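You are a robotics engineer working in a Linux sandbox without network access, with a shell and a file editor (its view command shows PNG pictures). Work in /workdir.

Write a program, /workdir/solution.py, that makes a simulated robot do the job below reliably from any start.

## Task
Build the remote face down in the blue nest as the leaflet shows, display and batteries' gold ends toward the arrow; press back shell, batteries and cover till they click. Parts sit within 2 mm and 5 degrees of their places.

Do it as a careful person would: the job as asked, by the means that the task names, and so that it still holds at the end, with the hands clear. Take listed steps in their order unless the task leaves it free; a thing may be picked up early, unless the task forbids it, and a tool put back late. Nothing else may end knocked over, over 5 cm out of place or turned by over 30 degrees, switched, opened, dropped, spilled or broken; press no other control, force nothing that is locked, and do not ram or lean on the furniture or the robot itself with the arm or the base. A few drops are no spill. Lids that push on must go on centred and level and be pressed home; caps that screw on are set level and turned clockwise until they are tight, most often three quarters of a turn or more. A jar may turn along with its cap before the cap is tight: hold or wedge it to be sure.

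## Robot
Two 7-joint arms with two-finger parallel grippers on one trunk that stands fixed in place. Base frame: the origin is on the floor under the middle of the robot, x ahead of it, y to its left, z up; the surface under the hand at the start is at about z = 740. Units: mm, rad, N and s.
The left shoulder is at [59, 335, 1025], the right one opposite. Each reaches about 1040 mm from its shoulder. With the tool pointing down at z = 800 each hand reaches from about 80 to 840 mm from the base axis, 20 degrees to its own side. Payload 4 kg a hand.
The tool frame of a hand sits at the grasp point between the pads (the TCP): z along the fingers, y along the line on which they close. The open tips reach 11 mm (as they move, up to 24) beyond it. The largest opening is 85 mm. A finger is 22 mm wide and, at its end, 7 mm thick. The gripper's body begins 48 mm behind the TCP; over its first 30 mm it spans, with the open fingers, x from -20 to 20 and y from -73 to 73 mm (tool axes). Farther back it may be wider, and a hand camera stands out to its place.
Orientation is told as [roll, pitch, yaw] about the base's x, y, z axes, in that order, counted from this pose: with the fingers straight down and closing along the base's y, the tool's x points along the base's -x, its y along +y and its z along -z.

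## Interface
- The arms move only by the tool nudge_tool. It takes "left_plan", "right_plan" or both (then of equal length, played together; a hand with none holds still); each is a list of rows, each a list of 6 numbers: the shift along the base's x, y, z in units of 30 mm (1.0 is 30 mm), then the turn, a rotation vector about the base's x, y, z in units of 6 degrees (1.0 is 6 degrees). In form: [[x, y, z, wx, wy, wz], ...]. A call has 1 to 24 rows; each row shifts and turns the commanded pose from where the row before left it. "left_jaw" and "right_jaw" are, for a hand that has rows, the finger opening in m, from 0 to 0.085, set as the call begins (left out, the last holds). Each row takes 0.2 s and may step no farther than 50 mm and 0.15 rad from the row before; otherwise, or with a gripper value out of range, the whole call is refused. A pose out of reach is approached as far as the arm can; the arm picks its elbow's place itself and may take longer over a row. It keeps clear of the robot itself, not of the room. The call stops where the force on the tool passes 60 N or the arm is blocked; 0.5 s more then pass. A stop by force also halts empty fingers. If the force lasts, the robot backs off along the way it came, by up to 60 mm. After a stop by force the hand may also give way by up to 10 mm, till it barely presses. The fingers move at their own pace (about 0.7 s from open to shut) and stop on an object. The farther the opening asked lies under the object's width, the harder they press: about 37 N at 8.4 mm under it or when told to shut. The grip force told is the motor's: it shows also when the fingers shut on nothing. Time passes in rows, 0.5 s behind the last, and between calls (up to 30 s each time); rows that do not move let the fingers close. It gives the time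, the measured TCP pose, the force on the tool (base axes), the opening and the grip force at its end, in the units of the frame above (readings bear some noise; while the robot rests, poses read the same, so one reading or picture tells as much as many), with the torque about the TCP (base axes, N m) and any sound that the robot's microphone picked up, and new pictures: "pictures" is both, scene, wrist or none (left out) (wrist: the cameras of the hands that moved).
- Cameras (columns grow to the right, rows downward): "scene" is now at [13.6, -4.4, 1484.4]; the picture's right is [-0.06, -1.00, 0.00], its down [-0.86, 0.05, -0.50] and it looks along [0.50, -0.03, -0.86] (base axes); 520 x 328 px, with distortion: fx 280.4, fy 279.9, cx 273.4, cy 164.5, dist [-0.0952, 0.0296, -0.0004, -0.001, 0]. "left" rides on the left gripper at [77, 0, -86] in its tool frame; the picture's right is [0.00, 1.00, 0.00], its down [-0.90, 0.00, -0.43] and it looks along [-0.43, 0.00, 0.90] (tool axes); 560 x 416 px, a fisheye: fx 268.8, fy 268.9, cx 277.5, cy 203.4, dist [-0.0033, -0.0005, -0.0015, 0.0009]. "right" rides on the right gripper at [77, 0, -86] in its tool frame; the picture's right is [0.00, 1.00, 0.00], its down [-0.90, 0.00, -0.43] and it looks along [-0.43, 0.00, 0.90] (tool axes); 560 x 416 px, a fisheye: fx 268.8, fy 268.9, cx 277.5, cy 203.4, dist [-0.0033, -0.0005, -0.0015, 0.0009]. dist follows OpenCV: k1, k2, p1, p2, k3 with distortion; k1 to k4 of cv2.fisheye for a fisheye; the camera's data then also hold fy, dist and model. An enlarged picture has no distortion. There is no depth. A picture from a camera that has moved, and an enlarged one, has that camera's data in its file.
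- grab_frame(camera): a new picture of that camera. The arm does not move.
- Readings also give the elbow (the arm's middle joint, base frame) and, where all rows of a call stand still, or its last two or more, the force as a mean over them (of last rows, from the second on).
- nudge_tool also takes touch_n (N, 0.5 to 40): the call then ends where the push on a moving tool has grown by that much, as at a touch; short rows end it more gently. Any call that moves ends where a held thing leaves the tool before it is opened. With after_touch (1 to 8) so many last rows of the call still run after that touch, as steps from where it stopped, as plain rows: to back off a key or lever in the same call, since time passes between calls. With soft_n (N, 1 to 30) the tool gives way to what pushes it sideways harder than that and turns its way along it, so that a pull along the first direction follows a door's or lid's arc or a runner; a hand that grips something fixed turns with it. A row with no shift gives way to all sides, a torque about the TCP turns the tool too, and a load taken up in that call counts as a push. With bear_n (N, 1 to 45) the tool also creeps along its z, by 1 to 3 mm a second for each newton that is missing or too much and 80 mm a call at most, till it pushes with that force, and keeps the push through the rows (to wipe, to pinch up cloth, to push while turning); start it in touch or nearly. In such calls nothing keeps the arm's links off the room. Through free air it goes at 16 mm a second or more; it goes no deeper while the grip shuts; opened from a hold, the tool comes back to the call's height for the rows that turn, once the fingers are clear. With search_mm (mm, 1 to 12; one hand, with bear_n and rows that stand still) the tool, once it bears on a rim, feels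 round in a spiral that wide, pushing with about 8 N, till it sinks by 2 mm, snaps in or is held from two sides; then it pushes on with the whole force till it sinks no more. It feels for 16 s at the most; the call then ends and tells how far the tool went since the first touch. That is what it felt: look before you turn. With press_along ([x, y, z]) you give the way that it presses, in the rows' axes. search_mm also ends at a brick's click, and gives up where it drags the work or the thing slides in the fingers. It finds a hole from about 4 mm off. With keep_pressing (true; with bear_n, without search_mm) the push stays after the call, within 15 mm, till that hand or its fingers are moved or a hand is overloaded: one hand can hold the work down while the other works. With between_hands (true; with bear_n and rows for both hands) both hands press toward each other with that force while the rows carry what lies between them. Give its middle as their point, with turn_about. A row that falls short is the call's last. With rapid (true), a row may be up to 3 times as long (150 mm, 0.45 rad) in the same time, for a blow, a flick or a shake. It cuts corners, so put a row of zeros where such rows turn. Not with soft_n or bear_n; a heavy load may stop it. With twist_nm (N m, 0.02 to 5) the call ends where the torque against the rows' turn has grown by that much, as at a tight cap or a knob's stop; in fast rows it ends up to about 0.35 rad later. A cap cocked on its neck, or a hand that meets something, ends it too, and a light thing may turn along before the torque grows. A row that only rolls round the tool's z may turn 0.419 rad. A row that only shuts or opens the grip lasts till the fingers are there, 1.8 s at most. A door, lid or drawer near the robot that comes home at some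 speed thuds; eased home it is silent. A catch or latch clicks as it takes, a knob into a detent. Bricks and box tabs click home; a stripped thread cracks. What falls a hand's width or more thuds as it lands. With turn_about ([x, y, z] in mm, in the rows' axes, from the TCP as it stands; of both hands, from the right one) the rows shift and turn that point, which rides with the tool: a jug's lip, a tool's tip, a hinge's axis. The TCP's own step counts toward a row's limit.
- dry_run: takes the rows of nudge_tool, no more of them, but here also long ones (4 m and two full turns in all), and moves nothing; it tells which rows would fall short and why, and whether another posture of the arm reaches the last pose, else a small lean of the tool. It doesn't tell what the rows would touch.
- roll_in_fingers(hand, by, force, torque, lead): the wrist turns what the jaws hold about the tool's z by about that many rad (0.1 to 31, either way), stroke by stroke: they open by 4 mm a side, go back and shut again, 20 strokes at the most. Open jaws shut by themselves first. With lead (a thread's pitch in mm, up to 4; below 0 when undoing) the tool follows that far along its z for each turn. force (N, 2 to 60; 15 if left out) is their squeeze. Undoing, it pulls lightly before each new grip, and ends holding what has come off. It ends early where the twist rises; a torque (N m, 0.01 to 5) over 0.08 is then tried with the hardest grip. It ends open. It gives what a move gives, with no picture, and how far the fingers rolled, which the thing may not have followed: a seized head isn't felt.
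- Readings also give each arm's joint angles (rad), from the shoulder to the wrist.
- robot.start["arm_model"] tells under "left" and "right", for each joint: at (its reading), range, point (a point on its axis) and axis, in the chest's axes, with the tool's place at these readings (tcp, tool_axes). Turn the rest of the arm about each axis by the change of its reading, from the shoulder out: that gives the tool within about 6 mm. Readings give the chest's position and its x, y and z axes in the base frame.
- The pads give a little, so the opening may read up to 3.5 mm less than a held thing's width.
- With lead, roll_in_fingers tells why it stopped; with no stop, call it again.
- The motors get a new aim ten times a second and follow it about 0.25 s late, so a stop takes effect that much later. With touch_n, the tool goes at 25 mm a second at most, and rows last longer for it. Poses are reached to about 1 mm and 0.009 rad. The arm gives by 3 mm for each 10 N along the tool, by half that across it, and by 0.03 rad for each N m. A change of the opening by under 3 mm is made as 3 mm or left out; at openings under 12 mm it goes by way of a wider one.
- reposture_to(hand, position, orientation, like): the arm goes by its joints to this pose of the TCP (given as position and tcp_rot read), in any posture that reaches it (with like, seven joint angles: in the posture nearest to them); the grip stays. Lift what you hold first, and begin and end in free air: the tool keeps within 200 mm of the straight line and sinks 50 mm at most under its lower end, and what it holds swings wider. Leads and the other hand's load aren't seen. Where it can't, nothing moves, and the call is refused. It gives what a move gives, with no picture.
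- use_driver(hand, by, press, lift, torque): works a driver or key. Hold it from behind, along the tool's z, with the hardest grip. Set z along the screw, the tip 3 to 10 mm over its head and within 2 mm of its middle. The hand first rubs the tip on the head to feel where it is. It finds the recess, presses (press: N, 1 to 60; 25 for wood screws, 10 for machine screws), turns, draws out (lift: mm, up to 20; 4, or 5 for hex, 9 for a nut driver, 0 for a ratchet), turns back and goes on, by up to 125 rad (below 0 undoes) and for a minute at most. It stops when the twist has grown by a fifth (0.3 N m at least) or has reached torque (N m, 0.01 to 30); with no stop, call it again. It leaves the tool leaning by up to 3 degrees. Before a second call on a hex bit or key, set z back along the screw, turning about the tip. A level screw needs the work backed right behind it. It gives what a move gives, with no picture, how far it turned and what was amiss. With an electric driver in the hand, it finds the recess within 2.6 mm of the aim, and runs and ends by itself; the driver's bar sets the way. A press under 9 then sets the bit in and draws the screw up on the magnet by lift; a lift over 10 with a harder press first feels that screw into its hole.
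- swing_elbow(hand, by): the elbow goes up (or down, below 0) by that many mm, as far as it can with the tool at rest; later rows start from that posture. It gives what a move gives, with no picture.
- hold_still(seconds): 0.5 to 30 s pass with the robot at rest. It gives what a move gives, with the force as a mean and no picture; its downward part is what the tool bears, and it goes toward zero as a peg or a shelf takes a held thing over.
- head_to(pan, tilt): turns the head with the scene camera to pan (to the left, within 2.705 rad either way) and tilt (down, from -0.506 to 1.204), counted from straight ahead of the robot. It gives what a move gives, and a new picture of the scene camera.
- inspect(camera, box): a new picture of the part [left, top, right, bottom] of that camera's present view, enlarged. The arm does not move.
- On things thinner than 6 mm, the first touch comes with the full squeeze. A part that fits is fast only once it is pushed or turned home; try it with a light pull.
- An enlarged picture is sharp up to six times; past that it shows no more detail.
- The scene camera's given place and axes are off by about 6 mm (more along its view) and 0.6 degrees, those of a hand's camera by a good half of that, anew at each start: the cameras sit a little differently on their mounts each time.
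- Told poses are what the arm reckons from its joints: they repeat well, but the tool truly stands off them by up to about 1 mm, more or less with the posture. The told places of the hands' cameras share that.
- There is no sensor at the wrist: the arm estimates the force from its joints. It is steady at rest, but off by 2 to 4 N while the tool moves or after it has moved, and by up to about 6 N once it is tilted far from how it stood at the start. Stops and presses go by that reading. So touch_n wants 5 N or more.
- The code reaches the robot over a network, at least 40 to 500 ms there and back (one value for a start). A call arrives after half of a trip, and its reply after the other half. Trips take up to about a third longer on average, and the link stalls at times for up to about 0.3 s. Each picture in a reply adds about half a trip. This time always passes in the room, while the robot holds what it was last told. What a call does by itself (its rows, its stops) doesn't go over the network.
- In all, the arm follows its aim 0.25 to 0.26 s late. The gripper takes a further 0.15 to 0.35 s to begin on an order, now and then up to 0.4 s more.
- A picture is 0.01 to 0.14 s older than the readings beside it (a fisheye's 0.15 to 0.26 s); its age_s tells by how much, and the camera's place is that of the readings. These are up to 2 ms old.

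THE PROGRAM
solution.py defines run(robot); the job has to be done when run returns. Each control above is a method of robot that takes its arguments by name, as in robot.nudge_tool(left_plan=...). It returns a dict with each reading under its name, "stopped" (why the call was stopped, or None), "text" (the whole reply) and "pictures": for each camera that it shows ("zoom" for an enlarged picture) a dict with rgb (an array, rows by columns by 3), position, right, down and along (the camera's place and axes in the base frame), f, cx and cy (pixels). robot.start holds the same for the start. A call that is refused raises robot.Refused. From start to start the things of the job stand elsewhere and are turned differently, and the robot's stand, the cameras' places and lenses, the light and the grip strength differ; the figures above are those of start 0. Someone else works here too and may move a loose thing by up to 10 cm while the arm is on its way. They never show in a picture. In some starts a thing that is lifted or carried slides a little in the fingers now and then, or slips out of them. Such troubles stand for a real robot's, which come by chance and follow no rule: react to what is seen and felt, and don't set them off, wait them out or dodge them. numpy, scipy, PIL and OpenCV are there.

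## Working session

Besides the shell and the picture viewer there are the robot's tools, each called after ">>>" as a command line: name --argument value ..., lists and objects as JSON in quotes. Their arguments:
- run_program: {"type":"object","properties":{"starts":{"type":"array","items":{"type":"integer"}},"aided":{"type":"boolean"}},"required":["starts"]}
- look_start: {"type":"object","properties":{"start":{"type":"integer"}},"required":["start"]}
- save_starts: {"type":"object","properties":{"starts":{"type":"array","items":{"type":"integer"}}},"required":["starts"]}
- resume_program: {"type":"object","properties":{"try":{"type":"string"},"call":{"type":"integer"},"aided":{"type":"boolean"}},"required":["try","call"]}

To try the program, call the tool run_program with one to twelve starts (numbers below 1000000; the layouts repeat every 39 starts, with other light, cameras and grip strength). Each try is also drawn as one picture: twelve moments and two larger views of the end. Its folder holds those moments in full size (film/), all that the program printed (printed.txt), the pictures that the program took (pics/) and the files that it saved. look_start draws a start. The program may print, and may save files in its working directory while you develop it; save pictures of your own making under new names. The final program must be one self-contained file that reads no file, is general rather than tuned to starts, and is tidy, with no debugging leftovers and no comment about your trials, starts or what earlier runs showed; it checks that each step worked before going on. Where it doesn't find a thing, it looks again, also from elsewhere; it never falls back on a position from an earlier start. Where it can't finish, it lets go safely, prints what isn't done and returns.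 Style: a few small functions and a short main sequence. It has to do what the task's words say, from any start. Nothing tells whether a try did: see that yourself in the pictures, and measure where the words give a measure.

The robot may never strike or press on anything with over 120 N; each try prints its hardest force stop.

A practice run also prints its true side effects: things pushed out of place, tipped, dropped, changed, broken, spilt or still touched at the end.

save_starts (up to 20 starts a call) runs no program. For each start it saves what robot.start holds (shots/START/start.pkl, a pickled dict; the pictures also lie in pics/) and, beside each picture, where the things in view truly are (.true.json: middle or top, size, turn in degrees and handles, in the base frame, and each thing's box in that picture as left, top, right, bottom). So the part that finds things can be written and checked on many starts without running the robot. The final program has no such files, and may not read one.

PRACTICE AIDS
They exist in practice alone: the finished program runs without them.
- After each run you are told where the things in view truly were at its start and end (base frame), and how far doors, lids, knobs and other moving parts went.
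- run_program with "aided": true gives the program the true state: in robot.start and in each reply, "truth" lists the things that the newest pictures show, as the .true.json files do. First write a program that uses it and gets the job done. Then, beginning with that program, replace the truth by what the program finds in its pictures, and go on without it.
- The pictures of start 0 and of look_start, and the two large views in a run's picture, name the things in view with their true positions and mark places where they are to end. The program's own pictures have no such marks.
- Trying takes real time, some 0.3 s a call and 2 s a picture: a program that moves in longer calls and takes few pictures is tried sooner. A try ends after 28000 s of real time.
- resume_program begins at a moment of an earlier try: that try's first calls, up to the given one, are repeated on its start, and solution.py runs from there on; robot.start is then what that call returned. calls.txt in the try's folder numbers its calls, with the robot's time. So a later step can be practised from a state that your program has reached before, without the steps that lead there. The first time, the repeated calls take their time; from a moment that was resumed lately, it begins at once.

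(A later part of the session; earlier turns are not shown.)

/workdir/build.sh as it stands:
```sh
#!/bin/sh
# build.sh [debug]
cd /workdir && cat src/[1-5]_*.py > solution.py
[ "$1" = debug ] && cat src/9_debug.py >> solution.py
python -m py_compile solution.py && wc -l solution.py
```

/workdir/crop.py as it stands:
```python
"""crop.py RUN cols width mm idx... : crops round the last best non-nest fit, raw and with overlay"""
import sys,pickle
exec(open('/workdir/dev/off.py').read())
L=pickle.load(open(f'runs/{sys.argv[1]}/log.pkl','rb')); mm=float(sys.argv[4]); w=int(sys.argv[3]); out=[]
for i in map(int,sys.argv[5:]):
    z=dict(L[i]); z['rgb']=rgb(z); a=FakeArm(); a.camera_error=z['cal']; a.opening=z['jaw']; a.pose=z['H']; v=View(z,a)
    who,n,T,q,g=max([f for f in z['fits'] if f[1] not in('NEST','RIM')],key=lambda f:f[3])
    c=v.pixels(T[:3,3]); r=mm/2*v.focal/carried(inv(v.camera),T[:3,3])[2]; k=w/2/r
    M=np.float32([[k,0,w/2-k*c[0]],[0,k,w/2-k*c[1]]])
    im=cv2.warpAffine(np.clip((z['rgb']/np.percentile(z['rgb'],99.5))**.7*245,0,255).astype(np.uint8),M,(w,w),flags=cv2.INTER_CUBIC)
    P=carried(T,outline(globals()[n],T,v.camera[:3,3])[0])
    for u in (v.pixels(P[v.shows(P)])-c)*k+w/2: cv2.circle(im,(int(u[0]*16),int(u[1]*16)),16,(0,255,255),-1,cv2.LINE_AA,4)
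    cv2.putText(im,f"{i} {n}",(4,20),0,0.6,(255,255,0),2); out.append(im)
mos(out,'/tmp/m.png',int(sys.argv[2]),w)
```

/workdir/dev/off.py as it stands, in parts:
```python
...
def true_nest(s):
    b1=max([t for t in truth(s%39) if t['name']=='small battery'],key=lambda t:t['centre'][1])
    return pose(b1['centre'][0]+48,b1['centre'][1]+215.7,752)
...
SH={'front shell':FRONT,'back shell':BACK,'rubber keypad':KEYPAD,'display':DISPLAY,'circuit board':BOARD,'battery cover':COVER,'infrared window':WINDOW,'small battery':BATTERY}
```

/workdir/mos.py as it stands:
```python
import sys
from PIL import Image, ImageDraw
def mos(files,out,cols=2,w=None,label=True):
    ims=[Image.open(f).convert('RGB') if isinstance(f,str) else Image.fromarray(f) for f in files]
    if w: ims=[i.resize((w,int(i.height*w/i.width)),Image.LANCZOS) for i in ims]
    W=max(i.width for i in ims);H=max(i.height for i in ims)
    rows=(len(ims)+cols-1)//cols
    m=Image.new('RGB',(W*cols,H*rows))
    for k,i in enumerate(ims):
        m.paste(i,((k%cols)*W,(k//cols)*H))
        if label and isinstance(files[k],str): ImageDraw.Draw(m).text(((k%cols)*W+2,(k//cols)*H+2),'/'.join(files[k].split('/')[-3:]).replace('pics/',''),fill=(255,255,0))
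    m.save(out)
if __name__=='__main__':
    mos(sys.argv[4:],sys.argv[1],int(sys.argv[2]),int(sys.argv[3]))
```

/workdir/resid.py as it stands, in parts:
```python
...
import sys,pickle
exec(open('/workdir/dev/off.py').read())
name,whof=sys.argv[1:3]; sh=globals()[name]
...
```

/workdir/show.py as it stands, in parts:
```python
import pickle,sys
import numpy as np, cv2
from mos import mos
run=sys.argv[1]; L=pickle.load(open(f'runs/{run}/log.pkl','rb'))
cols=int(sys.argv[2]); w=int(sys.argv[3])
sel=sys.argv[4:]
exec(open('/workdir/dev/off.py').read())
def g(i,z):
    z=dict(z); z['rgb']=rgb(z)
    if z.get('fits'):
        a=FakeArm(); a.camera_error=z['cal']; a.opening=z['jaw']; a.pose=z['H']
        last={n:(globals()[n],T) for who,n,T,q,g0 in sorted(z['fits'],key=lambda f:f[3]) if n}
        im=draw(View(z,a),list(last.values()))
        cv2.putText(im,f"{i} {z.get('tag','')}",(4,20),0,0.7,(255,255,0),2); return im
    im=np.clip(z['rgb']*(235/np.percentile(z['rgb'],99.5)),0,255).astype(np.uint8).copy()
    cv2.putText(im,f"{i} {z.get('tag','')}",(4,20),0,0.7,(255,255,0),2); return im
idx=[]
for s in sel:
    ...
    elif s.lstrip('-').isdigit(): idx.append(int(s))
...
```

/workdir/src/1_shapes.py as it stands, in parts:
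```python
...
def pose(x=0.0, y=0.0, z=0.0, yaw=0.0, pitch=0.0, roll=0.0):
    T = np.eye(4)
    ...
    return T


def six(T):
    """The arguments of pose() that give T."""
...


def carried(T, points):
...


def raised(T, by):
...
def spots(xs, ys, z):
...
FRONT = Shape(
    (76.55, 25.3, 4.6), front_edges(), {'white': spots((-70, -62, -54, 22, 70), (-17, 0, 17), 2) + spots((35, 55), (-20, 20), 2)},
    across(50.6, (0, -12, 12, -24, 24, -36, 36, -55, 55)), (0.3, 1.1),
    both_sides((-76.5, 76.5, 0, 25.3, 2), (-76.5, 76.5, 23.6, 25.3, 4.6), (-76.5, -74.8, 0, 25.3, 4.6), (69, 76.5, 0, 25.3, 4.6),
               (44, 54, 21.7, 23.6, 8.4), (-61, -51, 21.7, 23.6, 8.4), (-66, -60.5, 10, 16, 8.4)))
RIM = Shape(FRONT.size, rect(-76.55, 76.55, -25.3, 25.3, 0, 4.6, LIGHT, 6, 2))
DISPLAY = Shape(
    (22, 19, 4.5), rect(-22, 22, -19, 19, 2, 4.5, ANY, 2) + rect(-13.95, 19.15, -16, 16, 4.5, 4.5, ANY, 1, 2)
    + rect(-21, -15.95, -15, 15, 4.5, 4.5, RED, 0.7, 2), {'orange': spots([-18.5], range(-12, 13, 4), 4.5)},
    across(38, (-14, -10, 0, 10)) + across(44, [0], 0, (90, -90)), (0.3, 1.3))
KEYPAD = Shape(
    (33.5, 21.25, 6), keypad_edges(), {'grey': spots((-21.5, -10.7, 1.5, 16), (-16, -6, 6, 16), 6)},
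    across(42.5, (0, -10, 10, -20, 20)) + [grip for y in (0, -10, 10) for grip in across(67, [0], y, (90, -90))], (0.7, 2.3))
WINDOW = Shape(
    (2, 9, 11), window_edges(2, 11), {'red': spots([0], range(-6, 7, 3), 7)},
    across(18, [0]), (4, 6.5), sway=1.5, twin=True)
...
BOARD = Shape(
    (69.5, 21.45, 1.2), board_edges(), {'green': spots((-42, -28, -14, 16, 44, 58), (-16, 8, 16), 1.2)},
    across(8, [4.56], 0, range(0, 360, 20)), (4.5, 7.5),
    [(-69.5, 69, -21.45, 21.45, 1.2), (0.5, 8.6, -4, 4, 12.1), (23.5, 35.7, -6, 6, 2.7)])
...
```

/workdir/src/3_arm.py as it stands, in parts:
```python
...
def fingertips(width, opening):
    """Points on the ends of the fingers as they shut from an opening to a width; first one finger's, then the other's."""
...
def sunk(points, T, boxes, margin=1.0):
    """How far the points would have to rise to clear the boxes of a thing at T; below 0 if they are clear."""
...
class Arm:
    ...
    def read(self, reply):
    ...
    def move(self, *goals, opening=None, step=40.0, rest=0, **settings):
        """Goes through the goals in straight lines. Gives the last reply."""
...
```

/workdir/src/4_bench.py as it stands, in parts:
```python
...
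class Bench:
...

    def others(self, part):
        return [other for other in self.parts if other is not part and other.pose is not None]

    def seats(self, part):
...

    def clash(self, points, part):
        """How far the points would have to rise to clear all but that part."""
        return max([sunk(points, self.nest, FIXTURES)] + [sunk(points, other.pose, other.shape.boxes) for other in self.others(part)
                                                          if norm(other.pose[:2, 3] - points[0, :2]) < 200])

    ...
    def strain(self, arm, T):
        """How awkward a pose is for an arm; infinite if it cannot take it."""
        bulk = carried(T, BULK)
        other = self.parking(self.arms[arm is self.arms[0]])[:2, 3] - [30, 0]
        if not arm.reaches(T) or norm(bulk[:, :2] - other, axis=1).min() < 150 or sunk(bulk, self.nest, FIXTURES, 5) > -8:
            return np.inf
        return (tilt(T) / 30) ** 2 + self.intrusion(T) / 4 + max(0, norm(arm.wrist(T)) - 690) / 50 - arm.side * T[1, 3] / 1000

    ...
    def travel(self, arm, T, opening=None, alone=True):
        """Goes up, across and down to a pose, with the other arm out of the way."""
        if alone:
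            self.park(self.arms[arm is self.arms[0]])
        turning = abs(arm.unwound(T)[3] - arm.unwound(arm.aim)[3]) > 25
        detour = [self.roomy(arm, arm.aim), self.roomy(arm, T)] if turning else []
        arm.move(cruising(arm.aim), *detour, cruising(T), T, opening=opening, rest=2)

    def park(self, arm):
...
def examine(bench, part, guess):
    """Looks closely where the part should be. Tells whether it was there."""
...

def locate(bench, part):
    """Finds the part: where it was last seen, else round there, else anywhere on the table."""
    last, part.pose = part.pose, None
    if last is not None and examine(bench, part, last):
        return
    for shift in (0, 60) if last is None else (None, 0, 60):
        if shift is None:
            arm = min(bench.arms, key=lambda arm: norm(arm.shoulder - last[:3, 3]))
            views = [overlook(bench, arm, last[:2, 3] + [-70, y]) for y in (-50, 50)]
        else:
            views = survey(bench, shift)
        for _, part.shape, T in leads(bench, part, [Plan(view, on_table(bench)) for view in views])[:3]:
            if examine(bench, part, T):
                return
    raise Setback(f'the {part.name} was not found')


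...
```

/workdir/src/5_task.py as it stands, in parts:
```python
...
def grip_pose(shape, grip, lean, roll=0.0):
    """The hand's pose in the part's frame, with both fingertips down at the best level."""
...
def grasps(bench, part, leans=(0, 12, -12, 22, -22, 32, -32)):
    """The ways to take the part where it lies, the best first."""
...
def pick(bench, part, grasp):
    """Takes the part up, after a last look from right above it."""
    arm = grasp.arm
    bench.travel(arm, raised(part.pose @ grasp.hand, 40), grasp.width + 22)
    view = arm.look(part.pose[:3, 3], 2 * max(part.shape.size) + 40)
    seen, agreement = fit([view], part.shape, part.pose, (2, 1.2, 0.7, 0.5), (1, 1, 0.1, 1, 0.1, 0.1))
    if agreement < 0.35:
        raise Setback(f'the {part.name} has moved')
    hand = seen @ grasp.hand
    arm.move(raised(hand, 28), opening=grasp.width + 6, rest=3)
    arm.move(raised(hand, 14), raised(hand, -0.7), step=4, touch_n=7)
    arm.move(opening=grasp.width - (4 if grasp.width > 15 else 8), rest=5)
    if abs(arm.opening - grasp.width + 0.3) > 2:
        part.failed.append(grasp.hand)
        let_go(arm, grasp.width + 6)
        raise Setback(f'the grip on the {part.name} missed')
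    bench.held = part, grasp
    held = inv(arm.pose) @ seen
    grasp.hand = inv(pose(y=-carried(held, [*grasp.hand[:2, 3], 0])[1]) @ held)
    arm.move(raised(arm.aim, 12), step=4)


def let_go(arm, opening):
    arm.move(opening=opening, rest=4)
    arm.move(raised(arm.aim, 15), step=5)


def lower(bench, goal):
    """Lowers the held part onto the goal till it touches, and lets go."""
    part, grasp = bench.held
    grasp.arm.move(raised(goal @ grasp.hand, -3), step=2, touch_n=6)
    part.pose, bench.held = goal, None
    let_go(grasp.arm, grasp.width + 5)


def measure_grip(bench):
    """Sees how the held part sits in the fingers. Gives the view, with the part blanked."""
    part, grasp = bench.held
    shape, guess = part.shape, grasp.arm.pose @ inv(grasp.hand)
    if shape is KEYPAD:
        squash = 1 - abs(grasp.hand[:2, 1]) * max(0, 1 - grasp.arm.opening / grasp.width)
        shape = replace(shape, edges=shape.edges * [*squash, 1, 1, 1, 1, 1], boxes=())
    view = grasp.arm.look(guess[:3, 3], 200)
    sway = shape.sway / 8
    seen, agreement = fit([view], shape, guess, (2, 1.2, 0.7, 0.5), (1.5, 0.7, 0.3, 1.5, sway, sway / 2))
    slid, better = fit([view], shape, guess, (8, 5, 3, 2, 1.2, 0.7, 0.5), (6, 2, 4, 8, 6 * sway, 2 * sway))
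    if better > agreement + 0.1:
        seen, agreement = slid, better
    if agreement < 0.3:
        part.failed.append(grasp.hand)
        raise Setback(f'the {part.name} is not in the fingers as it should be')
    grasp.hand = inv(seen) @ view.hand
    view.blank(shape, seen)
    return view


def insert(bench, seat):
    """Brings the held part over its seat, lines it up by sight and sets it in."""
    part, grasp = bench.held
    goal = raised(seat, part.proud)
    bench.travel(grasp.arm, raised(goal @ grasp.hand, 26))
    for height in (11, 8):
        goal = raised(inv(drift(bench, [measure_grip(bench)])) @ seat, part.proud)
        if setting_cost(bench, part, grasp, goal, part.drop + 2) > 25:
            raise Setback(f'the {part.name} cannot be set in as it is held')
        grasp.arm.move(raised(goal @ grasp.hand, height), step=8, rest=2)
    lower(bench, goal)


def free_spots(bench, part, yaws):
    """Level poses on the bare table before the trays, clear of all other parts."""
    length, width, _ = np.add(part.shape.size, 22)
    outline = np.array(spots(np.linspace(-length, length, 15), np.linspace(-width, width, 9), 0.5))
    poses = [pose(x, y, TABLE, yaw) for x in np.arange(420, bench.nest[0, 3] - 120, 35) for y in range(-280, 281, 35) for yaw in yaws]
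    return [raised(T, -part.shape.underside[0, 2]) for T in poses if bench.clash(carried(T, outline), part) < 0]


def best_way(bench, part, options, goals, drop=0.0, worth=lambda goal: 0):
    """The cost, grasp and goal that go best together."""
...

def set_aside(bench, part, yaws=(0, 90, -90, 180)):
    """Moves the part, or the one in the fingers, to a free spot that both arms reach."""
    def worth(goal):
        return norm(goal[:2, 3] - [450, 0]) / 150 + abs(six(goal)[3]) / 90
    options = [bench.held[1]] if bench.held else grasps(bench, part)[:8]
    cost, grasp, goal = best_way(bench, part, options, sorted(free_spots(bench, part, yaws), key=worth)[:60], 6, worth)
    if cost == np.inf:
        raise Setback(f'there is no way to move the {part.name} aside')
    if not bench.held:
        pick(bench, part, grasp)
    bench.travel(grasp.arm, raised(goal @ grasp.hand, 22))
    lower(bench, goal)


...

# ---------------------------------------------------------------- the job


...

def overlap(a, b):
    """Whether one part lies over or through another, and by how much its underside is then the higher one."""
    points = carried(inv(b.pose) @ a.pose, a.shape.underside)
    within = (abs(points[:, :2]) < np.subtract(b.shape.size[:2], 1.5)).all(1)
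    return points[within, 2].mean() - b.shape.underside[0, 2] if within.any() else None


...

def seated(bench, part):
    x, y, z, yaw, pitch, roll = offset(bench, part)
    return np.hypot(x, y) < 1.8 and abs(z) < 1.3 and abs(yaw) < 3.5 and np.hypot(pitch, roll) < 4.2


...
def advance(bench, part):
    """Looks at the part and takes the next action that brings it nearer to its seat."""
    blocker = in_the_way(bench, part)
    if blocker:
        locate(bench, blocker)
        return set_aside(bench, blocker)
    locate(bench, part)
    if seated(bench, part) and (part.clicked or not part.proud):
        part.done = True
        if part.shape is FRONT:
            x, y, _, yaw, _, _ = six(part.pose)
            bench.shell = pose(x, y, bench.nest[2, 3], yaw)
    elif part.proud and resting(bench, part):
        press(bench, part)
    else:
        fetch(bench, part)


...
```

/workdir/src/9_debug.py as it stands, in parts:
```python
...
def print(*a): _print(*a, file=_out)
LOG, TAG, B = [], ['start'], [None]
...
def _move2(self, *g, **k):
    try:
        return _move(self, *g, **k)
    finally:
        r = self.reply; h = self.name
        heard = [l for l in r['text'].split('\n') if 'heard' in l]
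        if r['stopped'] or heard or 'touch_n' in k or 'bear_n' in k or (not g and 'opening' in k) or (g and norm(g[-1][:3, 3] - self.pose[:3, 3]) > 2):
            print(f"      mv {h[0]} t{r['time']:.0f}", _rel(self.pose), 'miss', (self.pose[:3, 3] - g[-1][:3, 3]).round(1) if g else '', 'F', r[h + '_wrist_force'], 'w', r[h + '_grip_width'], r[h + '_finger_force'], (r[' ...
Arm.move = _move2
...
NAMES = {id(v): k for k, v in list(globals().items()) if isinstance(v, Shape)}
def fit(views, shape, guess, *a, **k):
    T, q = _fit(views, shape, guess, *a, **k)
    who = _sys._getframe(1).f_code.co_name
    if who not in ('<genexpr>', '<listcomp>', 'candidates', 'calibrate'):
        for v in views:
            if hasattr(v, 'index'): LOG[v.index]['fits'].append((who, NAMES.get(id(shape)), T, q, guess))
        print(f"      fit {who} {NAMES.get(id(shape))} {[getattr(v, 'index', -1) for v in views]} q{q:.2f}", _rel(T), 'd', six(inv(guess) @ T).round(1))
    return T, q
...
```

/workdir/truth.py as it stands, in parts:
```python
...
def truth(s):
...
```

View /workdir/start0/pics/000_scene.png

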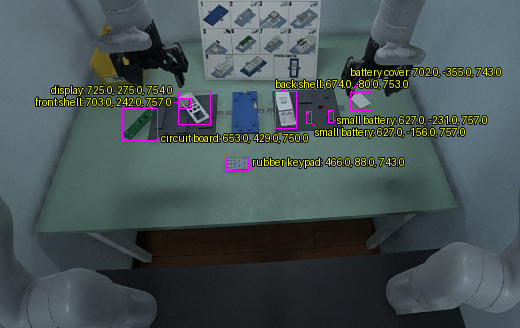

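```bash
cd /workdir && python crop.py 025_start2 3 420 44 25 26 27 28 29 40; grep -E "WINDOW|RESULT" runs/025_start30/dbg.txt | cut -c1-160 | head -24; cat dev/off.py
```

```text
    infrared window WINDOW [  -0.5 -285.5   -8.5  -18.3   -0.1    0.1]
      fit check WINDOW [25, 26] q0.88 [  -0.5 -285.4   -7.5  -19.    -0.2   -0. ] d [-0.   0.1  1.  -0.7 -0.1 -0.1]
      fit check WINDOW [25, 26] q0.88 [  -0.5 -285.4   -7.5  161.     0.     0.1] d [-0.1 -0.   0.1  0.1  0.2  0. ]
      fit check FALLEN_WINDOW [25, 26] q0.42 [   2.9 -286.7   -0.2  160.5    0.3    0.1] d [ 0.1 -0.  -0.3  0.2  0.1  0.1]
      => infrared window WINDOW [  -0.5 -285.4   -7.5  -19.    -0.2   -0. ] 
      fit pick WINDOW [27] q1.00 [  -0.4 -285.5   -7.5  -19.    -0.2   -0. ] d [ 0.1 -0.1 -0.  -0.  -0.   0. ]
      fit measure_grip WINDOW [28] q0.79 [ 72.4   1.   22.  179.9   0.   -0.1] d [ 0.1 -0.3 -0.1  0.  -0.   0. ]
      fit measure_grip WINDOW [28] q1.00 [ 68.9   0.5  14.7 179.8   0.   -0.1] d [ 3.5  0.2 -7.3 -0.  -0.  -0. ]
RESULT 0 0 at [ 0.3  0.3 -3.1 -0.1 -0.1 -0. ] [1.9, 1.3, -0.4]
      fit measure_grip WINDOW [29] q1.00 [ 71.    0.1  12.1 179.9   0.   -0.1] d [ 0.4 -0.4 -0.1  0.1 -0.   0. ]
      fit measure_grip WINDOW [29] q1.00 [ 70.2   0.2  10.5 180.   -0.2  -0.1] d [ 1.2 -0.4 -1.6  0.1 -0.2  0. ]
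RESULT 0.5 0 at [-0.8 -0.4 -2.3  0.1  0.  -0. ] [1.1, 0.3, 0.4]
      fit measure_grip WINDOW [30] q1.00 [ 73.1   0.1  11.3 179.8   0.   -0.1] d [-0.7  0.1 -0.  -0.1  0.  -0. ]
      fit measure_grip WINDOW [30] q1.00 [ 72.6   0.   10.1 179.8   0.5  -0.1] d [-0.1  0.1 -1.3 -0.1  0.5 -0. ]
RESULT -0.5 0 at [ 0.6  0.8 -2.5 -0.2 -0.1  0.5] [1.4, 1.4, -0.7]
      fit measure_grip WINDOW [31] q1.00 [  70.3   -0.4   11.7 -179.9   -0.1   -0. ] d [ 0.3  0.  -0.  -0.1  0.   0. ]
      fit measure_grip WINDOW [31] q1.00 [  70.1   -0.4   11.2 -180.     0.2   -0. ] d [ 0.6  0.  -0.5 -0.3  0.3 -0. ]
RESULT 0 0.5 at [ 0.2 -0.8 -3.6  0.2 -0.1 -0. ] [-0.1, -0.3, -0.6]
      fit measure_grip WINDOW [32] q1.00 [ 71.1   0.8  11.8 179.7  -0.1  -0. ] d [-0.1  0.  -0.   0.1  0.  -0. ]
      fit measure_grip WINDOW [32] q1.00 [ 70.7   0.8  11.  179.8   0.2  -0. ] d [ 0.3  0.  -0.9  0.2  0.3 -0. ]
RESULT 0 -0.5 at [ 0.   0.6 -3.3 -0.3 -0.1 -0. ] [-0.1, -0.2, -1.0]
      fit measure_grip WINDOW [33] q1.00 [  71.7   -0.4   12.4 -179.6    0.    -0.1] d [-0.   0.  -0.   0.2 -0.  -0. ]
      fit measure_grip WINDOW [33] q1.00 [  71.3   -0.5   11.6 -179.3   -0.1   -0.1] d [ 0.4  0.1 -0.8  0.4 -0.1  0. ]
RESULT 1 0 at [-0.7  0.3 -3.1  0.  -0.  -0.1] [1.8, 0.4, -0.4]
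"""offline helpers: load the real source without the task, and logged pictures as Views"""
import sys, glob, pickle, time
sys.path.insert(0,'/workdir')
for f in ('1_shapes','2_vision'): exec(open(f'/workdir/src/{f}.py').read())
from truth import truth
from mos import mos
np.set_printoptions(suppress=True,linewidth=200,precision=2)
MOUNT=pose(-77,0,86); MOUNT[:3,:3]=np.array([[0,1,0],[.9026,0,.4305],[.4305,0,-.9026]]).T
class FakeArm:
    def __init__(s): s.mount=MOUNT; s.camera_error=np.eye(4); s.opening=85
def rgb(z): return z['rgb'] if z['rgb'].ndim==3 else cv2.imdecode(z['rgb'],1)
def views(path,arms=None,keep=lambda z:True):
    arms=arms or {'left':FakeArm(),'right':FakeArm()}; V=[]
    for z in pickle.load(open(path,'rb')):
        if not keep(z): continue
        a=arms.get(z.get('hand'))
        if a: a.opening=z.get('jaw',85); a.pose=camera_pose(z)@inv(MOUNT)
        z['rgb']=rgb(z)
        if 'cal' in z and a: a.pose=z['H']; a.camera_error=z['cal']
        v=View(z,a); v.z=z; V.append(v)
    return V,arms
def true_nest(s):
    b1=max([t for t in truth(s%39) if t['name']=='small battery'],key=lambda t:t['centre'][1])
    return pose(b1['centre'][0]+48,b1['centre'][1]+215.7,752)
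def draw(v,items,reach=None):
    im=np.clip(v.rgb*(235/np.percentile(v.rgb,99.5)),0,255).astype(np.uint8).copy()
    for shape,T in items:
        P=carried(T,outline(shape,T,v.camera[:3,3])[0])
        for u in v.pixels(P[v.shows(P)]): cv2.circle(im,(int(u[0]*16),int(u[1]*16)),12,(255,0,0),-1,cv2.LINE_AA,4)
    return im
SH={'front shell':FRONT,'back shell':BACK,'rubber keypad':KEYPAD,'display':DISPLAY,'circuit board':BOARD,'battery cover':COVER,'infrared window':WINDOW,'small battery':BATTERY}
```

View /tmp/m.png

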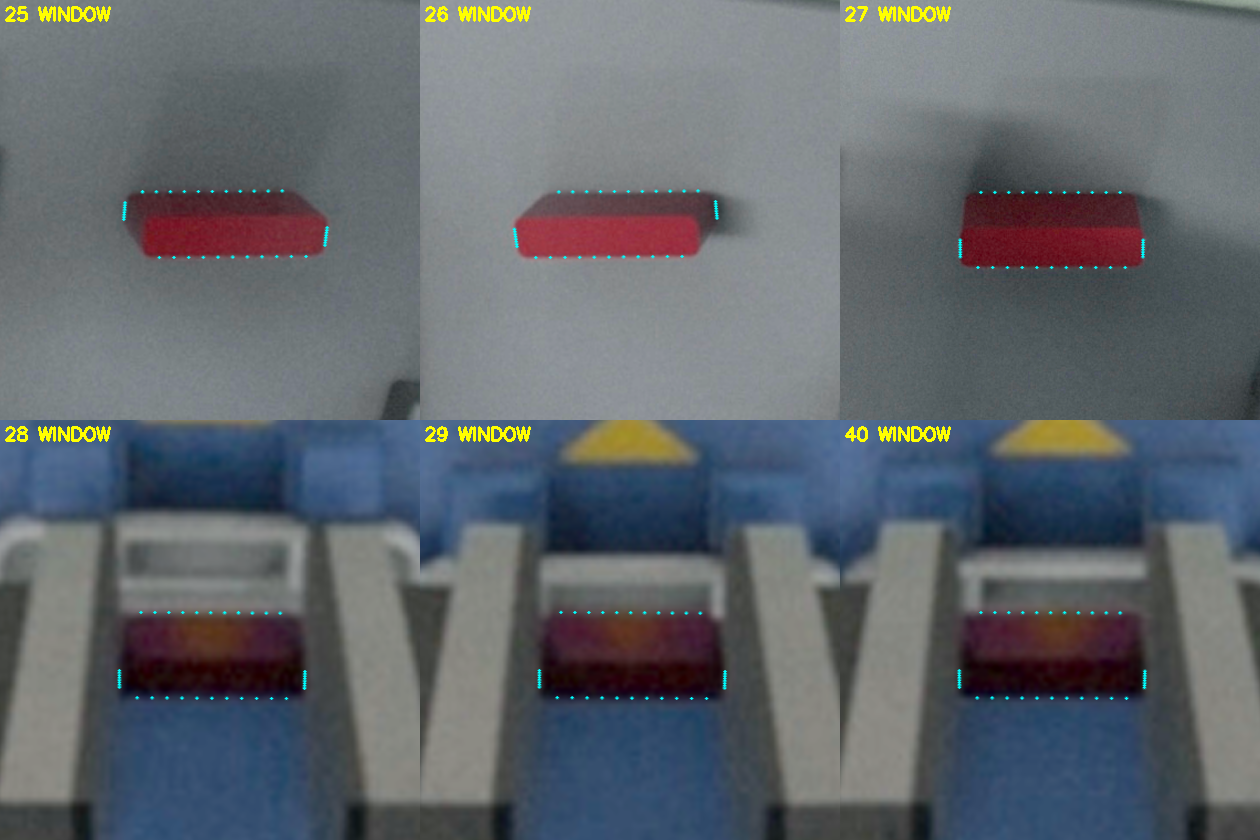

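```bash
cd /workdir && grep -E "^ +mv" runs/025_start30/dbg.txt | cut -c1-150 | head -14; grep -E "^ +mv" runs/025_start26/dbg.txt | cut -c1-150 | head -16; grep -n "jaw" runs/025_start2/calls.txt | cut -c1-200 | tail -8; tail -3 runs/025_start2/calls.txt | cut -c1-300; grep -iE "force|grip" runs/018_start2/printed.txt | head -5 | cut -c1-200
```

```text
      mv l t135 [-145.5  190.4   10.4 -121.6    0.8    1.5] miss [-0.1  0.  -0. ] F [-0.6, 1.3, 1.4] w 56.4 0.1  
      mv l t137 [-145.8  190.4   10.5 -121.6    0.7    1.5] miss  F [-0.6, 1.3, 1.5] w 50.4 17.7  
      mv l t154 [-0.3  0.3 20.4  0.2  0.  -0.3] miss [-0.1 -0.2  2.9] F [-2.4, 0.9, 3.9] w 50.4 17.8  
      mv l t156 [-0.3  0.4 20.4  0.2  0.1 -0.3] miss  F [-0.8, 0.1, -0.6] w 55.9 0.0  
      mv r t189 [  -1.2 -284.9   20.5  -18.7   11.8    0. ] miss [-0.   0.3 -0.8] F [1.9, 2.7, -0.4] w 23.9 0.0  
      mv r t191 [  -1.  -285.1   21.   -18.7   11.8    0. ] miss  F [1.9, 2.7, -0.4] w 17.9 17.3  
      mv r t194 [  -0.8 -285.2   33.1  -18.7   11.8    0.1] miss  F [0.1, 1.4, -2.8] w 17.9 30.8  
      mv r t206 [  75.2   -0.2   34.7 -179.9   11.9    0. ] miss [-0.3 -0.3 -0.1] F [1.9, 1.3, -0.4] w 17.9 30.5  
      mv r t212 [  77.     0.1   35.4 -179.9   12.     0. ] miss [0.3 0.4 0.7] F [1.1, 0.3, 0.4] w 17.9 31.1  
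      mv r t219 [  74.8   -0.6   35.3 -179.8   11.9    0.5] miss [-0.1 -0.5  0.5] F [1.4, 1.4, -0.7] w 17.9 30.8  
      mv r t226 [  75.4    0.6   34.3 -179.4   11.9    0. ] miss [-0.1  0.3 -0.6] F [-0.1, -0.3, -0.6] w 17.9 31.3  
      mv r t232 [  75.8   -0.6   34.6 -179.9   11.9    0. ] miss [ 0.  -0.1 -0.3] F [-0.1, -0.2, -1.0] w 17.9 30.0  
      mv r t239 [  76.4   -0.3   34.7 -179.9   12.    -0.1] miss [-0.3 -0.4 -0.1] F [1.8, 0.4, -0.4] w 17.9 30.6  
      mv r t246 [  74.    -0.3   34.4 -179.8   12.     0.4] miss [-0.5 -0.3 -0.6] F [1.3, -0.5, -0.1] w 17.9 31.2  
      mv l t155 [-153.2   76.8   10.3   52.7   11.7    1.6] miss [ 0.  -0.2 -0.1] F [-0.1, 2.1, -0.1] w 56.3 0.1  
      mv l t157 [-152.6   76.5   11.5   52.6   11.6    1.4] miss  F [-0.4, 1.4, 1.4] w 50.4 17.1  
      mv l t169 [35.1 -0.8 23.6  1.  11.8  1. ] miss [-0.3 -0.3  3.1] F [-2.4, 0.5, 4.6] w 50.4 17.8  
      mv l t172 [35.  -0.9 23.6  1.  11.8  1.1] miss  F [-1.1, 0.3, -0.2] w 55.7 0.1  
      mv l t174 [35.1  0.2 35.9  0.9 11.7  0.5] miss [-0.   1.  -1.9] F [-0.6, 1.5, 0.5] w 55.7 0.0  
      mv l t212 [   4.5 -257.4   20.9   11.9  -11.4    0.8] miss [ 0.   0.3 -0.8] F [-1.6, 0.2, -0.8] w 24.1 0.0  
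      mv l t215 [   4.6 -257.8   21.7   12.   -11.3    0.3] miss  F [-1.0, 0.1, -0.1] w 17.9 17.1  
      mv l t218 [   4.8 -257.2   33.8   12.   -11.4    0.5] miss  F [-0.4, 0.1, -1.4] w 17.9 43.8  
      mv l t221 [ 72.3   0.1  49.9   0.1 -11.9  -0.5] miss [-0.7 -0.  -0.9] F [-0.3, 0.3, -0.4] w 2.8 2.0 stopped in row 11 (left hand): the held thin
134 257.6 s nudge_tool
135 259.8 s nudge_tool
136 262.0 s nudge_tool
set t 33.4 [625.    9.9 774.    0.1   0.    0. ] F [-1.1, 0.3, 0.9] T [0.17, -0.15, 0.04] w 50.3 19.4 q7 2.32 stopped in row 9 (left hand): the force on the tool changed by as much as w 
set t 53.0 [657.9   9.1 779.    0.   -0.2   0.1] F [-0.5, -0.5, 1.4] T [0.11, 0.1, 0.02] w 38.1 18.9 q7 2.412 stopped in row 9 (left hand): the force on the tool changed by as much as w 
set t 77.8 [612.1   9.3 778.3 179.9   0.    0. ] F [-0.9, 0.7, 0.9] T [0.06, -0.05, 0.27] w 41.7 6.8 q7 -0.494 stopped in row 7 (left hand): the force on the tool changed by as much as w 
set t 133.7 [629.4   9.4 791.4  -0.1   0.   -0.2] F [-0.8, -0.3, 1.5] T [0.12, -0.13, -0.04] w 8.0 24.5 q7 2.37 stopped in row 7 (left hand): the force on the tool changed by as much as w 
down t 146.4 [ 467.6 -111.3  759.7    7.8    0.3    0.1] F [-0.3, 0.1, 1.2] T [0.1, 0.07, 0.07] w 57.1 0.3 q7 2.087 stopped in row 3 (right hand): the force on the tool changed by as much as  
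```

```bash
cd /workdir && cat > dev/overl.py <<'E'
exec(open('/workdir/dev/off.py').read())
for s in range(39):
    P=[(t,SH[t['name']]) for t in truth(s) if t['name'] in SH]
    n=true_nest(s); out=[]
    for i,(a,A) in enumerate(P):
        for b,Bs in P[i+1:]:
            Ta=pose(*a['centre'],a['yaw']+90); Tb=pose(*b['centre'],b['yaw']+90)
            if A.size[0]>Bs.size[0]: (a_,A_,Ta),(b_,B_,Tb)=(b,Bs,Tb),(a,A,Ta)
            else: a_,A_,b_,B_=a,A,b,Bs
            p=carried(inv(Tb)@Ta,A_.underside); w=(abs(p[:,:2])<np.array(B_.size[:2])).all(1)
            if w.any():
                r=six(inv(Tb)@Ta)
                out.append(f"{a_['name'].split()[-1] if 'shell' not in a_['name'] else a_['name'][:4]}{a_['foot_top_z']}t{a_['tilt']}/{b_['name'][:5]}{b_['foot_top_z']}t{b_['tilt']} {w.mean():.2f} ({r[0]:.0f},{r[1]:.0f},{r[3]:.0f})".replace(', ',','))
    if out: print(s,' | '.join(out))
E
python dev/overl.py
```

```text
0 display[752.0,757.0]t1/front[752.0,761.0]t0 0.75 (-36,-16,148)
7 display[752.0,757.0]t0/front[752.0,761.0]t1 0.73 (-31,15,96)
8 display[751.0,763.0]t12/circu[744.0,766.0]t12 0.33 (-33,30,-180)
11 display[752.0,757.0]t0/circu[752.0,765.0]t1 0.85 (-20,7,-129)
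14 display[752.0,757.0]t1/circu[752.0,765.0]t1 0.92 (-35,1,151)
15 display[752.0,757.0]t0/front[749.0,767.0]t4 0.42 (52,-29,68)
16 display[752.0,757.0]t0/front[752.0,761.0]t1 0.56 (-21,23,49)
18 display[752.0,757.0]t0/rubbe[739.0,766.0]t17 0.02 (2,-47,137)
23 display[752.0,757.0]t1/circu[752.0,765.0]t0 0.86 (-46,4,-76)
24 display[752.0,758.0]t2/circu[752.0,766.0]t2 0.06 (-10,42,73)
28 display[752.0,757.0]t0/front[751.0,762.0]t1 0.13 (-89,21,153)
32 display[752.0,757.0]t1/front[752.0,762.0]t1 0.92 (28,8,0)
```

```bash
cd /workdir && python truth.py 3 10 29 32 35 37 | grep -E "start|display|front|circuit" | cut -c1-120; cat dev/exp_lift.py; python show.py 022_start0 4 400 -8: ; ls runs/022_start0
```

```text
start 3
   circuit board    [551.0, 432.0, 750.0] [43.0, 138.0, 12.0] 131.0 0 [744.0, 756.0] 
   display          [679.0, 325.0, 754.0] [38.0, 44.0, 5.0] -86.0 0 [752.0, 756.0] 
   front shell      [582.0, 267.0, 756.0] [50.0, 153.0, 8.0] -143.0 0 [752.0, 760.0] 
start 10
   circuit board    [640.0, 329.0, 758.0] [43.0, 138.0, 12.0] 21.0 0 [752.0, 764.0] 
   display          [725.0, 275.0, 754.0] [38.0, 44.0, 5.0] -90.0 0 [752.0, 756.0] 
   front shell      [741.0, 147.0, 756.0] [50.0, 153.0, 8.0] 167.0 0 [752.0, 761.0] 
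start 29
   circuit board    [707.0, 396.0, 758.0] [43.0, 138.0, 12.0] 59.0 0 [752.0, 764.0] 
   display          [725.0, 325.0, 754.0] [38.0, 44.0, 5.0] -90.0 0 [752.0, 756.0] 
   front shell      [677.0, 144.0, 756.0] [50.0, 153.0, 8.0] 8.0 0 [752.0, 760.0] 
start 32
   circuit board    [433.0, 220.0, 746.0] [43.0, 138.0, 12.0] 151.0 0 [740.0, 752.0] 
   display          [725.0, 325.0, 755.0] [38.0, 44.0, 5.0] -90.0 1 [752.0, 757.0] 
   front shell      [697.0, 317.0, 757.0] [50.0, 153.0, 8.0] -90.0 1 [752.0, 762.0] 
start 35
   circuit board    [690.0, 469.0, 756.0] [43.0, 138.0, 12.0] -143.0 16 [744.0, 768.0] 
   display          [675.0, 375.0, 754.0] [38.0, 44.0, 5.0] -90.0 0 [752.0, 756.0] 
   front shell      [628.0, 268.0, 756.0] [50.0, 153.0, 8.0] 136.0 0 [752.0, 760.0] 
start 37
   circuit board    [663.0, 582.0, 746.0] [43.0, 138.0, 12.0] -88.0 0 [740.0, 752.0] 
   display          [720.0, 379.0, 754.0] [38.0, 44.0, 5.0] -81.0 0 [752.0, 756.0] 
   front shell      [622.0, 315.0, 756.0] [50.0, 153.0, 8.0] 178.0 0 [752.0, 760.0] 
def run(robot):
    L = Arm(robot, 'left')
    S = robot.start
    a = L
    try:
        H = pose(400, 270, 1020, 10)
        a.read(robot.reposture_to(hand=a.name, position=H[:3, 3].tolist(), orientation=[0, 0, np.radians(10)], like=[-0.2, 0.25, -0.6, 1.8, 0.15, 1.2, 2.5])); a.aim = H
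        o = robot.grab_frame(camera='scene')
        al = {t['name']: t for t in S['truth'] + o['truth']}
        d = al['display']; f = al['front shell']; b = al['circuit board']
        name = 'front shell' if np.linalg.norm(np.subtract(f['centre'], d['centre'])[:2]) < np.linalg.norm(np.subtract(b['centre'], d['centre'])[:2]) else 'circuit board'
        P = tpose(al[name]); D = np.array(d['centre'], float)
        rel = moved(inv(P), D)
        print(name, 'display in its frame', rel)
        if name == 'front shell':
            W = 50.6; G = pose(-np.sign(rel[0]) * max(0, 45 - abs(rel[0])), 0, 0.3 + tip(W)); sq = 4
        else:
            W = 8; G = pose(4.56, 0, 6 + tip(W)); sq = 8
        if not 12 < a.heading(P @ G)[1] < 315: G = G @ pose(yaw=180)
        print(a.heading(P @ G), a.stretch(P @ G))
        a.move(up(P @ G, 70), jaw=W + 8, rest=2)
        a.zoom(D, 110, 'before')
        a.move(up(P @ G, 8), rest=2)
        a.move(P @ G, step=3, touch_n=6); a.say('down')
        a.move(jaw=max(0, W - sq), rest=5); a.say('shut')
        for h in (5, 15, 35):
            a.move(up(P @ G, h), step=1.5, rest=3); a.say('up')
            z = a.zoom(D + [0, 0, h], 150, f'up {h}'); tr(z, name); tr(z, 'display')
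        a.move(up(P @ G, 0), step=3, touch_n=6); a.move(jaw=W + 8, rest=4)
    finally: save()
calls.txt
film
film.png
log.pkl
pics
printed.txt
solution.py
```

View /tmp/m.png

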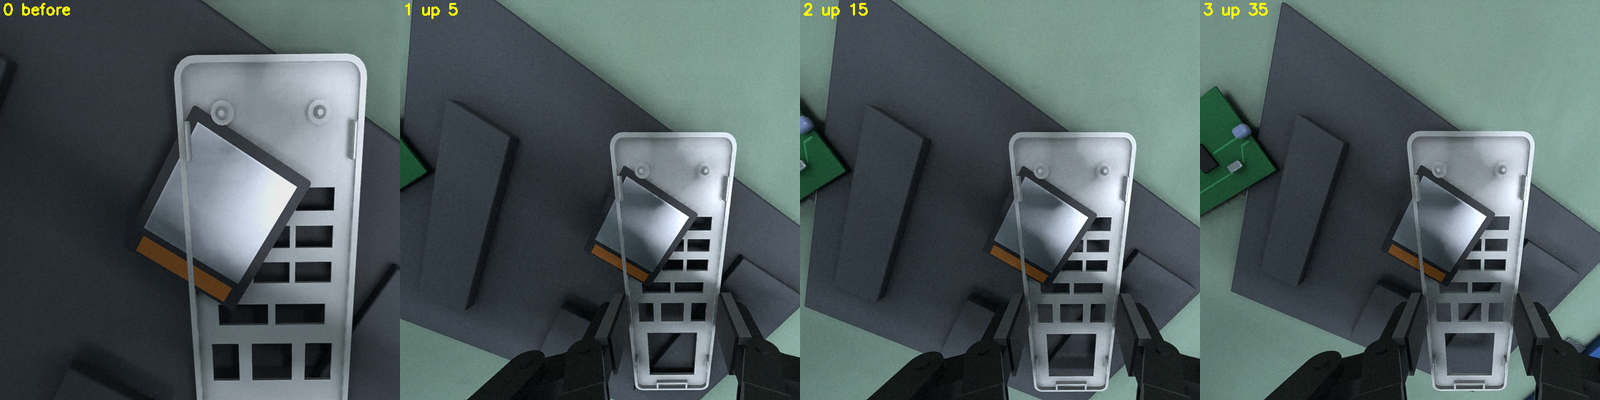

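```bash
cd /workdir
python - <<'E'
import re
p='/workdir/src/5_task.py'; s=open(p).read()
s=s.replace('''    """Takes the part up, after a last look from right above it."""''','''    """Grips the part, after a last look from right above it."""''')
s=s.replace('''    grasp.hand = inv(pose(y=-carried(held, [*grasp.hand[:2, 3], 0])[1]) @ held)
    arm.move(raised(arm.aim, 12), step=4)
''','''    grasp.hand = inv(pose(y=-carried(held, [*grasp.hand[:2, 3], 0])[1]) @ held)


def carry(bench, goal, height):
    """Lifts the held part gently and brings it over the goal."""
    _, grasp = bench.held
    grasp.arm.move(raised(grasp.arm.aim, 12), step=4)
    bench.travel(grasp.arm, raised(goal @ grasp.hand, height))
''')
s=s.replace('''def lower(bench, goal):
    """Lowers the held part onto the goal till it touches, and lets go."""
    part, grasp = bench.held
    grasp.arm.move(raised(goal @ grasp.hand, -3), step=2, touch_n=6)
''','''def lower(bench, goal, feel=False):
    """Lowers the held part onto the goal till it touches, feels round for the way in if asked to, and lets go."""
    part, grasp = bench.held
    hand = goal @ grasp.hand
    grasp.arm.move(raised(hand, -3), step=2, touch_n=6)
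    if feel and grasp.arm.pose[2, 3] > hand[2, 3] + 1.3:
        grasp.arm.move(rest=2, bear_n=9, search_mm=2.5, press_along=[0, 0, -1])
''')
s=s.replace('''    if shape is KEYPAD:
        squash = 1 - abs(grasp.hand[:2, 1]) * max(0, 1 - grasp.arm.opening / grasp.width)
        shape = replace(shape, edges=shape.edges * [*squash, 1, 1, 1, 1, 1], boxes=())
''','''    along, aside, _ = abs(carried(inv(grasp.hand), shape.edges[:, :3])).T
    squash = 1 - abs(grasp.hand[:2, 1]) * max(0, 1 - grasp.arm.opening / grasp.width) * (shape is KEYPAD)
    shape = replace(shape, edges=shape.edges[(along > 16) | (aside < grasp.width / 2 - 0.7)] * [*squash, 1, 1, 1, 1, 1], boxes=())
''')
s=s.replace('''    bench.travel(grasp.arm, raised(goal @ grasp.hand, 26))
    for height''','''    carry(bench, goal, 26)
    for height''')
s=s.replace('''step=8, rest=2)
    lower(bench, goal)
''','''step=8, rest=2)
    lower(bench, goal, feel=part.shape is WINDOW)
''')
s=s.replace('''def free_spots(bench, part, yaws):
    """Level poses on the bare table before the trays, clear of all other parts."""
    length, width, _ = np.add(part.shape.size, 22)
    outline = np.array(spots(np.linspace(-length, length, 15), np.linspace(-width, width, 9), 0.5))
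''','''def free_spots(bench, part, yaws, room):
    """Level poses on the bare table before the trays, with that much room at the part's sides."""
    length, width, _ = np.add(part.shape.size, (22, room, 0))
    outline = np.array(spots(np.linspace(-length, length, 15), np.linspace(-width, width, 13), 0.5))
''')
s=s.replace('''def set_aside(bench, part, yaws=(0, 90, -90, 180)):''','''def set_aside(bench, part, yaws=(0, 90, -90, 180), room=22):''')
s=s.replace('''    cost, grasp, goal = best_way(bench, part, options, sorted(free_spots(bench, part, yaws), key=worth)[:60], 6, worth)
''','''    goals = free_spots(bench, part, yaws, room) or free_spots(bench, part, yaws, 15)
    cost, grasp, goal = best_way(bench, part, options, sorted(goals, key=worth)[:60], 6, worth)
''')
s=s.replace('''    bench.travel(grasp.arm, raised(goal @ grasp.hand, 22))
    lower(bench, goal)
''','''    carry(bench, goal, 22)
    lower(bench, goal)
''')
s=s.replace('''# ---------------------------------------------------------------- the job
''','''def pull_ways(bench, host, display):
    """Ways for one hand to draw the host sideways off the display that the other holds down, with the hands leaning
    apart: cost, grasp, the other hand's pose and the host's pose in the end."""
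    caught = inv(host.pose) @ display.pose
    side = 1 if caught[1, 3] > 0 else -1
    shifts = np.arange(0, host.shape.size[1] + 40 - abs(caught[1, 3]), 3)
    pins = []
    for (x, y, z), end in product(carried(caught, spots(np.linspace(-18, 18, 7), np.linspace(-15, 15, 7), 4.5)), (1, -1)):
        pin = pose(x, y, z) @ grip_pose(RIM, (0, 0, 90 + 90 * end, 0), -25)
        ends = carried(raised(pin, 3.2 - z), fingertips(0, 0))
        free = np.cumprod([sunk(ends, pose(y=-side * shift), host.shape.boxes) < 0 for shift in shifts]).sum()
        if free > 3:
            pins.append((end, pin, shifts[free - 1], norm([x, y] - caught[:2, 3]) / 20 + len(shifts) - free))
    for grasp in grasps(bench, host, (-22, -32)):
        other = bench.other(grasp.arm)
        for end, pin, shift, cost in pins:
            apart, goal = end * (pin[0, 3] - grasp.hand[0, 3]), host.pose @ pose(y=-side * shift)
            if end * grasp.hand[0, 0] > 0.8 and apart > 45 and end * host.pose[1, 0] * other.side > 0.7:
                cost += grasp.cost + bench.strain(grasp.arm, goal @ grasp.hand) + bench.strain(other, host.pose @ pin) + 400 / apart
                yield cost, grasp, host.pose @ pin, goal


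def untangle(bench, host, display):
    """Parts the display from a part that it is caught in; or first takes both to where both hands reach them."""
    cost, grasp, pin, goal = min(pull_ways(bench, host, display), key=lambda way: way[0], default=(np.inf, None, None, None))
    if cost == np.inf or bench.clash(carried(goal, host.shape.underside + [0, 0, 2]), host, display) > 0:
        caught = inv(host.pose) @ display.pose
        set_aside(bench, host, (90, -90), 60)
        examine(bench, display, host.pose @ caught)
        return
    pick(bench, host, grasp)
    other = bench.other(grasp.arm)
    outside = pose(y=130 * other.side, z=50) @ pin
    bench.travel(other, outside, 0, alone=False)
    other.move(raised(pin, 30), raised(pin, 6), step=15)
    other.move(raised(pin, -5), step=2, touch_n=6)
    other.move(rest=8, bear_n=15, press_along=[0, 0, -1], keep_pressing=True)
    grasp.arm.move(raised(goal @ grasp.hand, 0.5), step=3, touch_n=25)
    host.pose, bench.held = grasp.arm.pose @ inv(grasp.hand), None
    other.move(raised(pin, 30), outside, step=15)
    let_go(grasp.arm, grasp.width + 5)
    bench.park(other)


# ---------------------------------------------------------------- the job
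''')
a=s.index('def overlap(a, b):'); b=s.index('def seated(')
s=s[:a]+'''def lies_on(a, b):
    """Whether a part lies on another."""
    points = carried(inv(b.pose) @ a.pose, a.shape.underside)
    within = (abs(points[:, :2]) < np.subtract(b.shape.size[:2], 1)).all(1)
    return within.any() and points[within, 2].mean() > b.shape.underside[0, 2] + 1


def tangled(host, display):
    """Whether a thin part may be caught in the display."""
    points = carried(inv(host.pose) @ display.pose, display.shape.underside)
    within = (abs(points[:, :2]) < np.subtract(host.shape.size[:2], 1)).all(1)
    return display.shape is DISPLAY and host.shape in (FRONT, BOARD) and within.any()


def on_nest(bench, part):
    return (abs(carried(inv(bench.nest) @ part.pose, part.shape.underside)[:, :2]) < [84, 38]).all(1).any()


def in_the_way(bench, part):
    """A loose part that lies on the nest or on this part or is tangled with it, if there is one."""
    return next((other for other in bench.others(part) if not other.done
                 and (on_nest(bench, other) or lies_on(other, part) or tangled(other, part) or tangled(part, other))), None)


def clear_away(bench, part, blocker):
    locate(bench, blocker)
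    if tangled(part, blocker):
        untangle(bench, part, blocker)
    elif tangled(blocker, part):
        untangle(bench, blocker, part)
    elif in_the_way(bench, part) is blocker:
        set_aside(bench, blocker)


'''+s[b:]
s=s.replace('''    blocker = in_the_way(bench, part)
    if blocker:
        locate(bench, blocker)
        return set_aside(bench, blocker)
    locate(bench, part)
    if seated(bench, part) and (part.clicked or not part.proud):''','''    locate(bench, part)
    blocker = in_the_way(bench, part)
    if blocker:
        clear_away(bench, part, blocker)
    elif seated(bench, part) and (part.clicked or not part.proud):''')
open(p,'w').write(s)
p='/workdir/src/4_bench.py'; s=open(p).read()
s=s.replace('''    def others(self, part):
        return [other for other in self.parts if other is not part and other.pose is not None]
''','''    def other(self, arm):
        return self.arms[arm is self.arms[0]]

    def others(self, *parts):
        return [other for other in self.parts if other not in parts and other.pose is not None]
''')
s=s.replace('''    def clash(self, points, part):
        """How far the points would have to rise to clear all but that part."""''','''    def clash(self, points, *parts):
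        """How far the points would have to rise to clear all but those parts."""''')
s=s.replace("for other in self.others(part)\n","for other in self.others(*parts)\n")
s=s.replace("self.arms[arm is self.arms[0]])[:2, 3]","self.other(arm))[:2, 3]").replace("self.park(self.arms[arm is self.arms[0]])","self.park(self.other(arm))")
open(p,'w').write(s)
p='/workdir/src/9_debug.py'; s=open(p).read()
s=s.replace("(r['stopped'] or '')[:90], heard or '')","(r['stopped'] or '')[:90 if 'search_mm' not in k else 400], heard or '', r['text'][:300] if 'search_mm' in k else '')")
s=s.replace("    if who not in ('<genexpr>'","    if who == 'measure_grip': NAMES[id(shape)] = NAMES[id(B[0].held[0].shape)]\n    if who not in ('<genexpr>'")
open(p,'w').write(s)
E
./build.sh debug
```

```text
1239 solution.py
```

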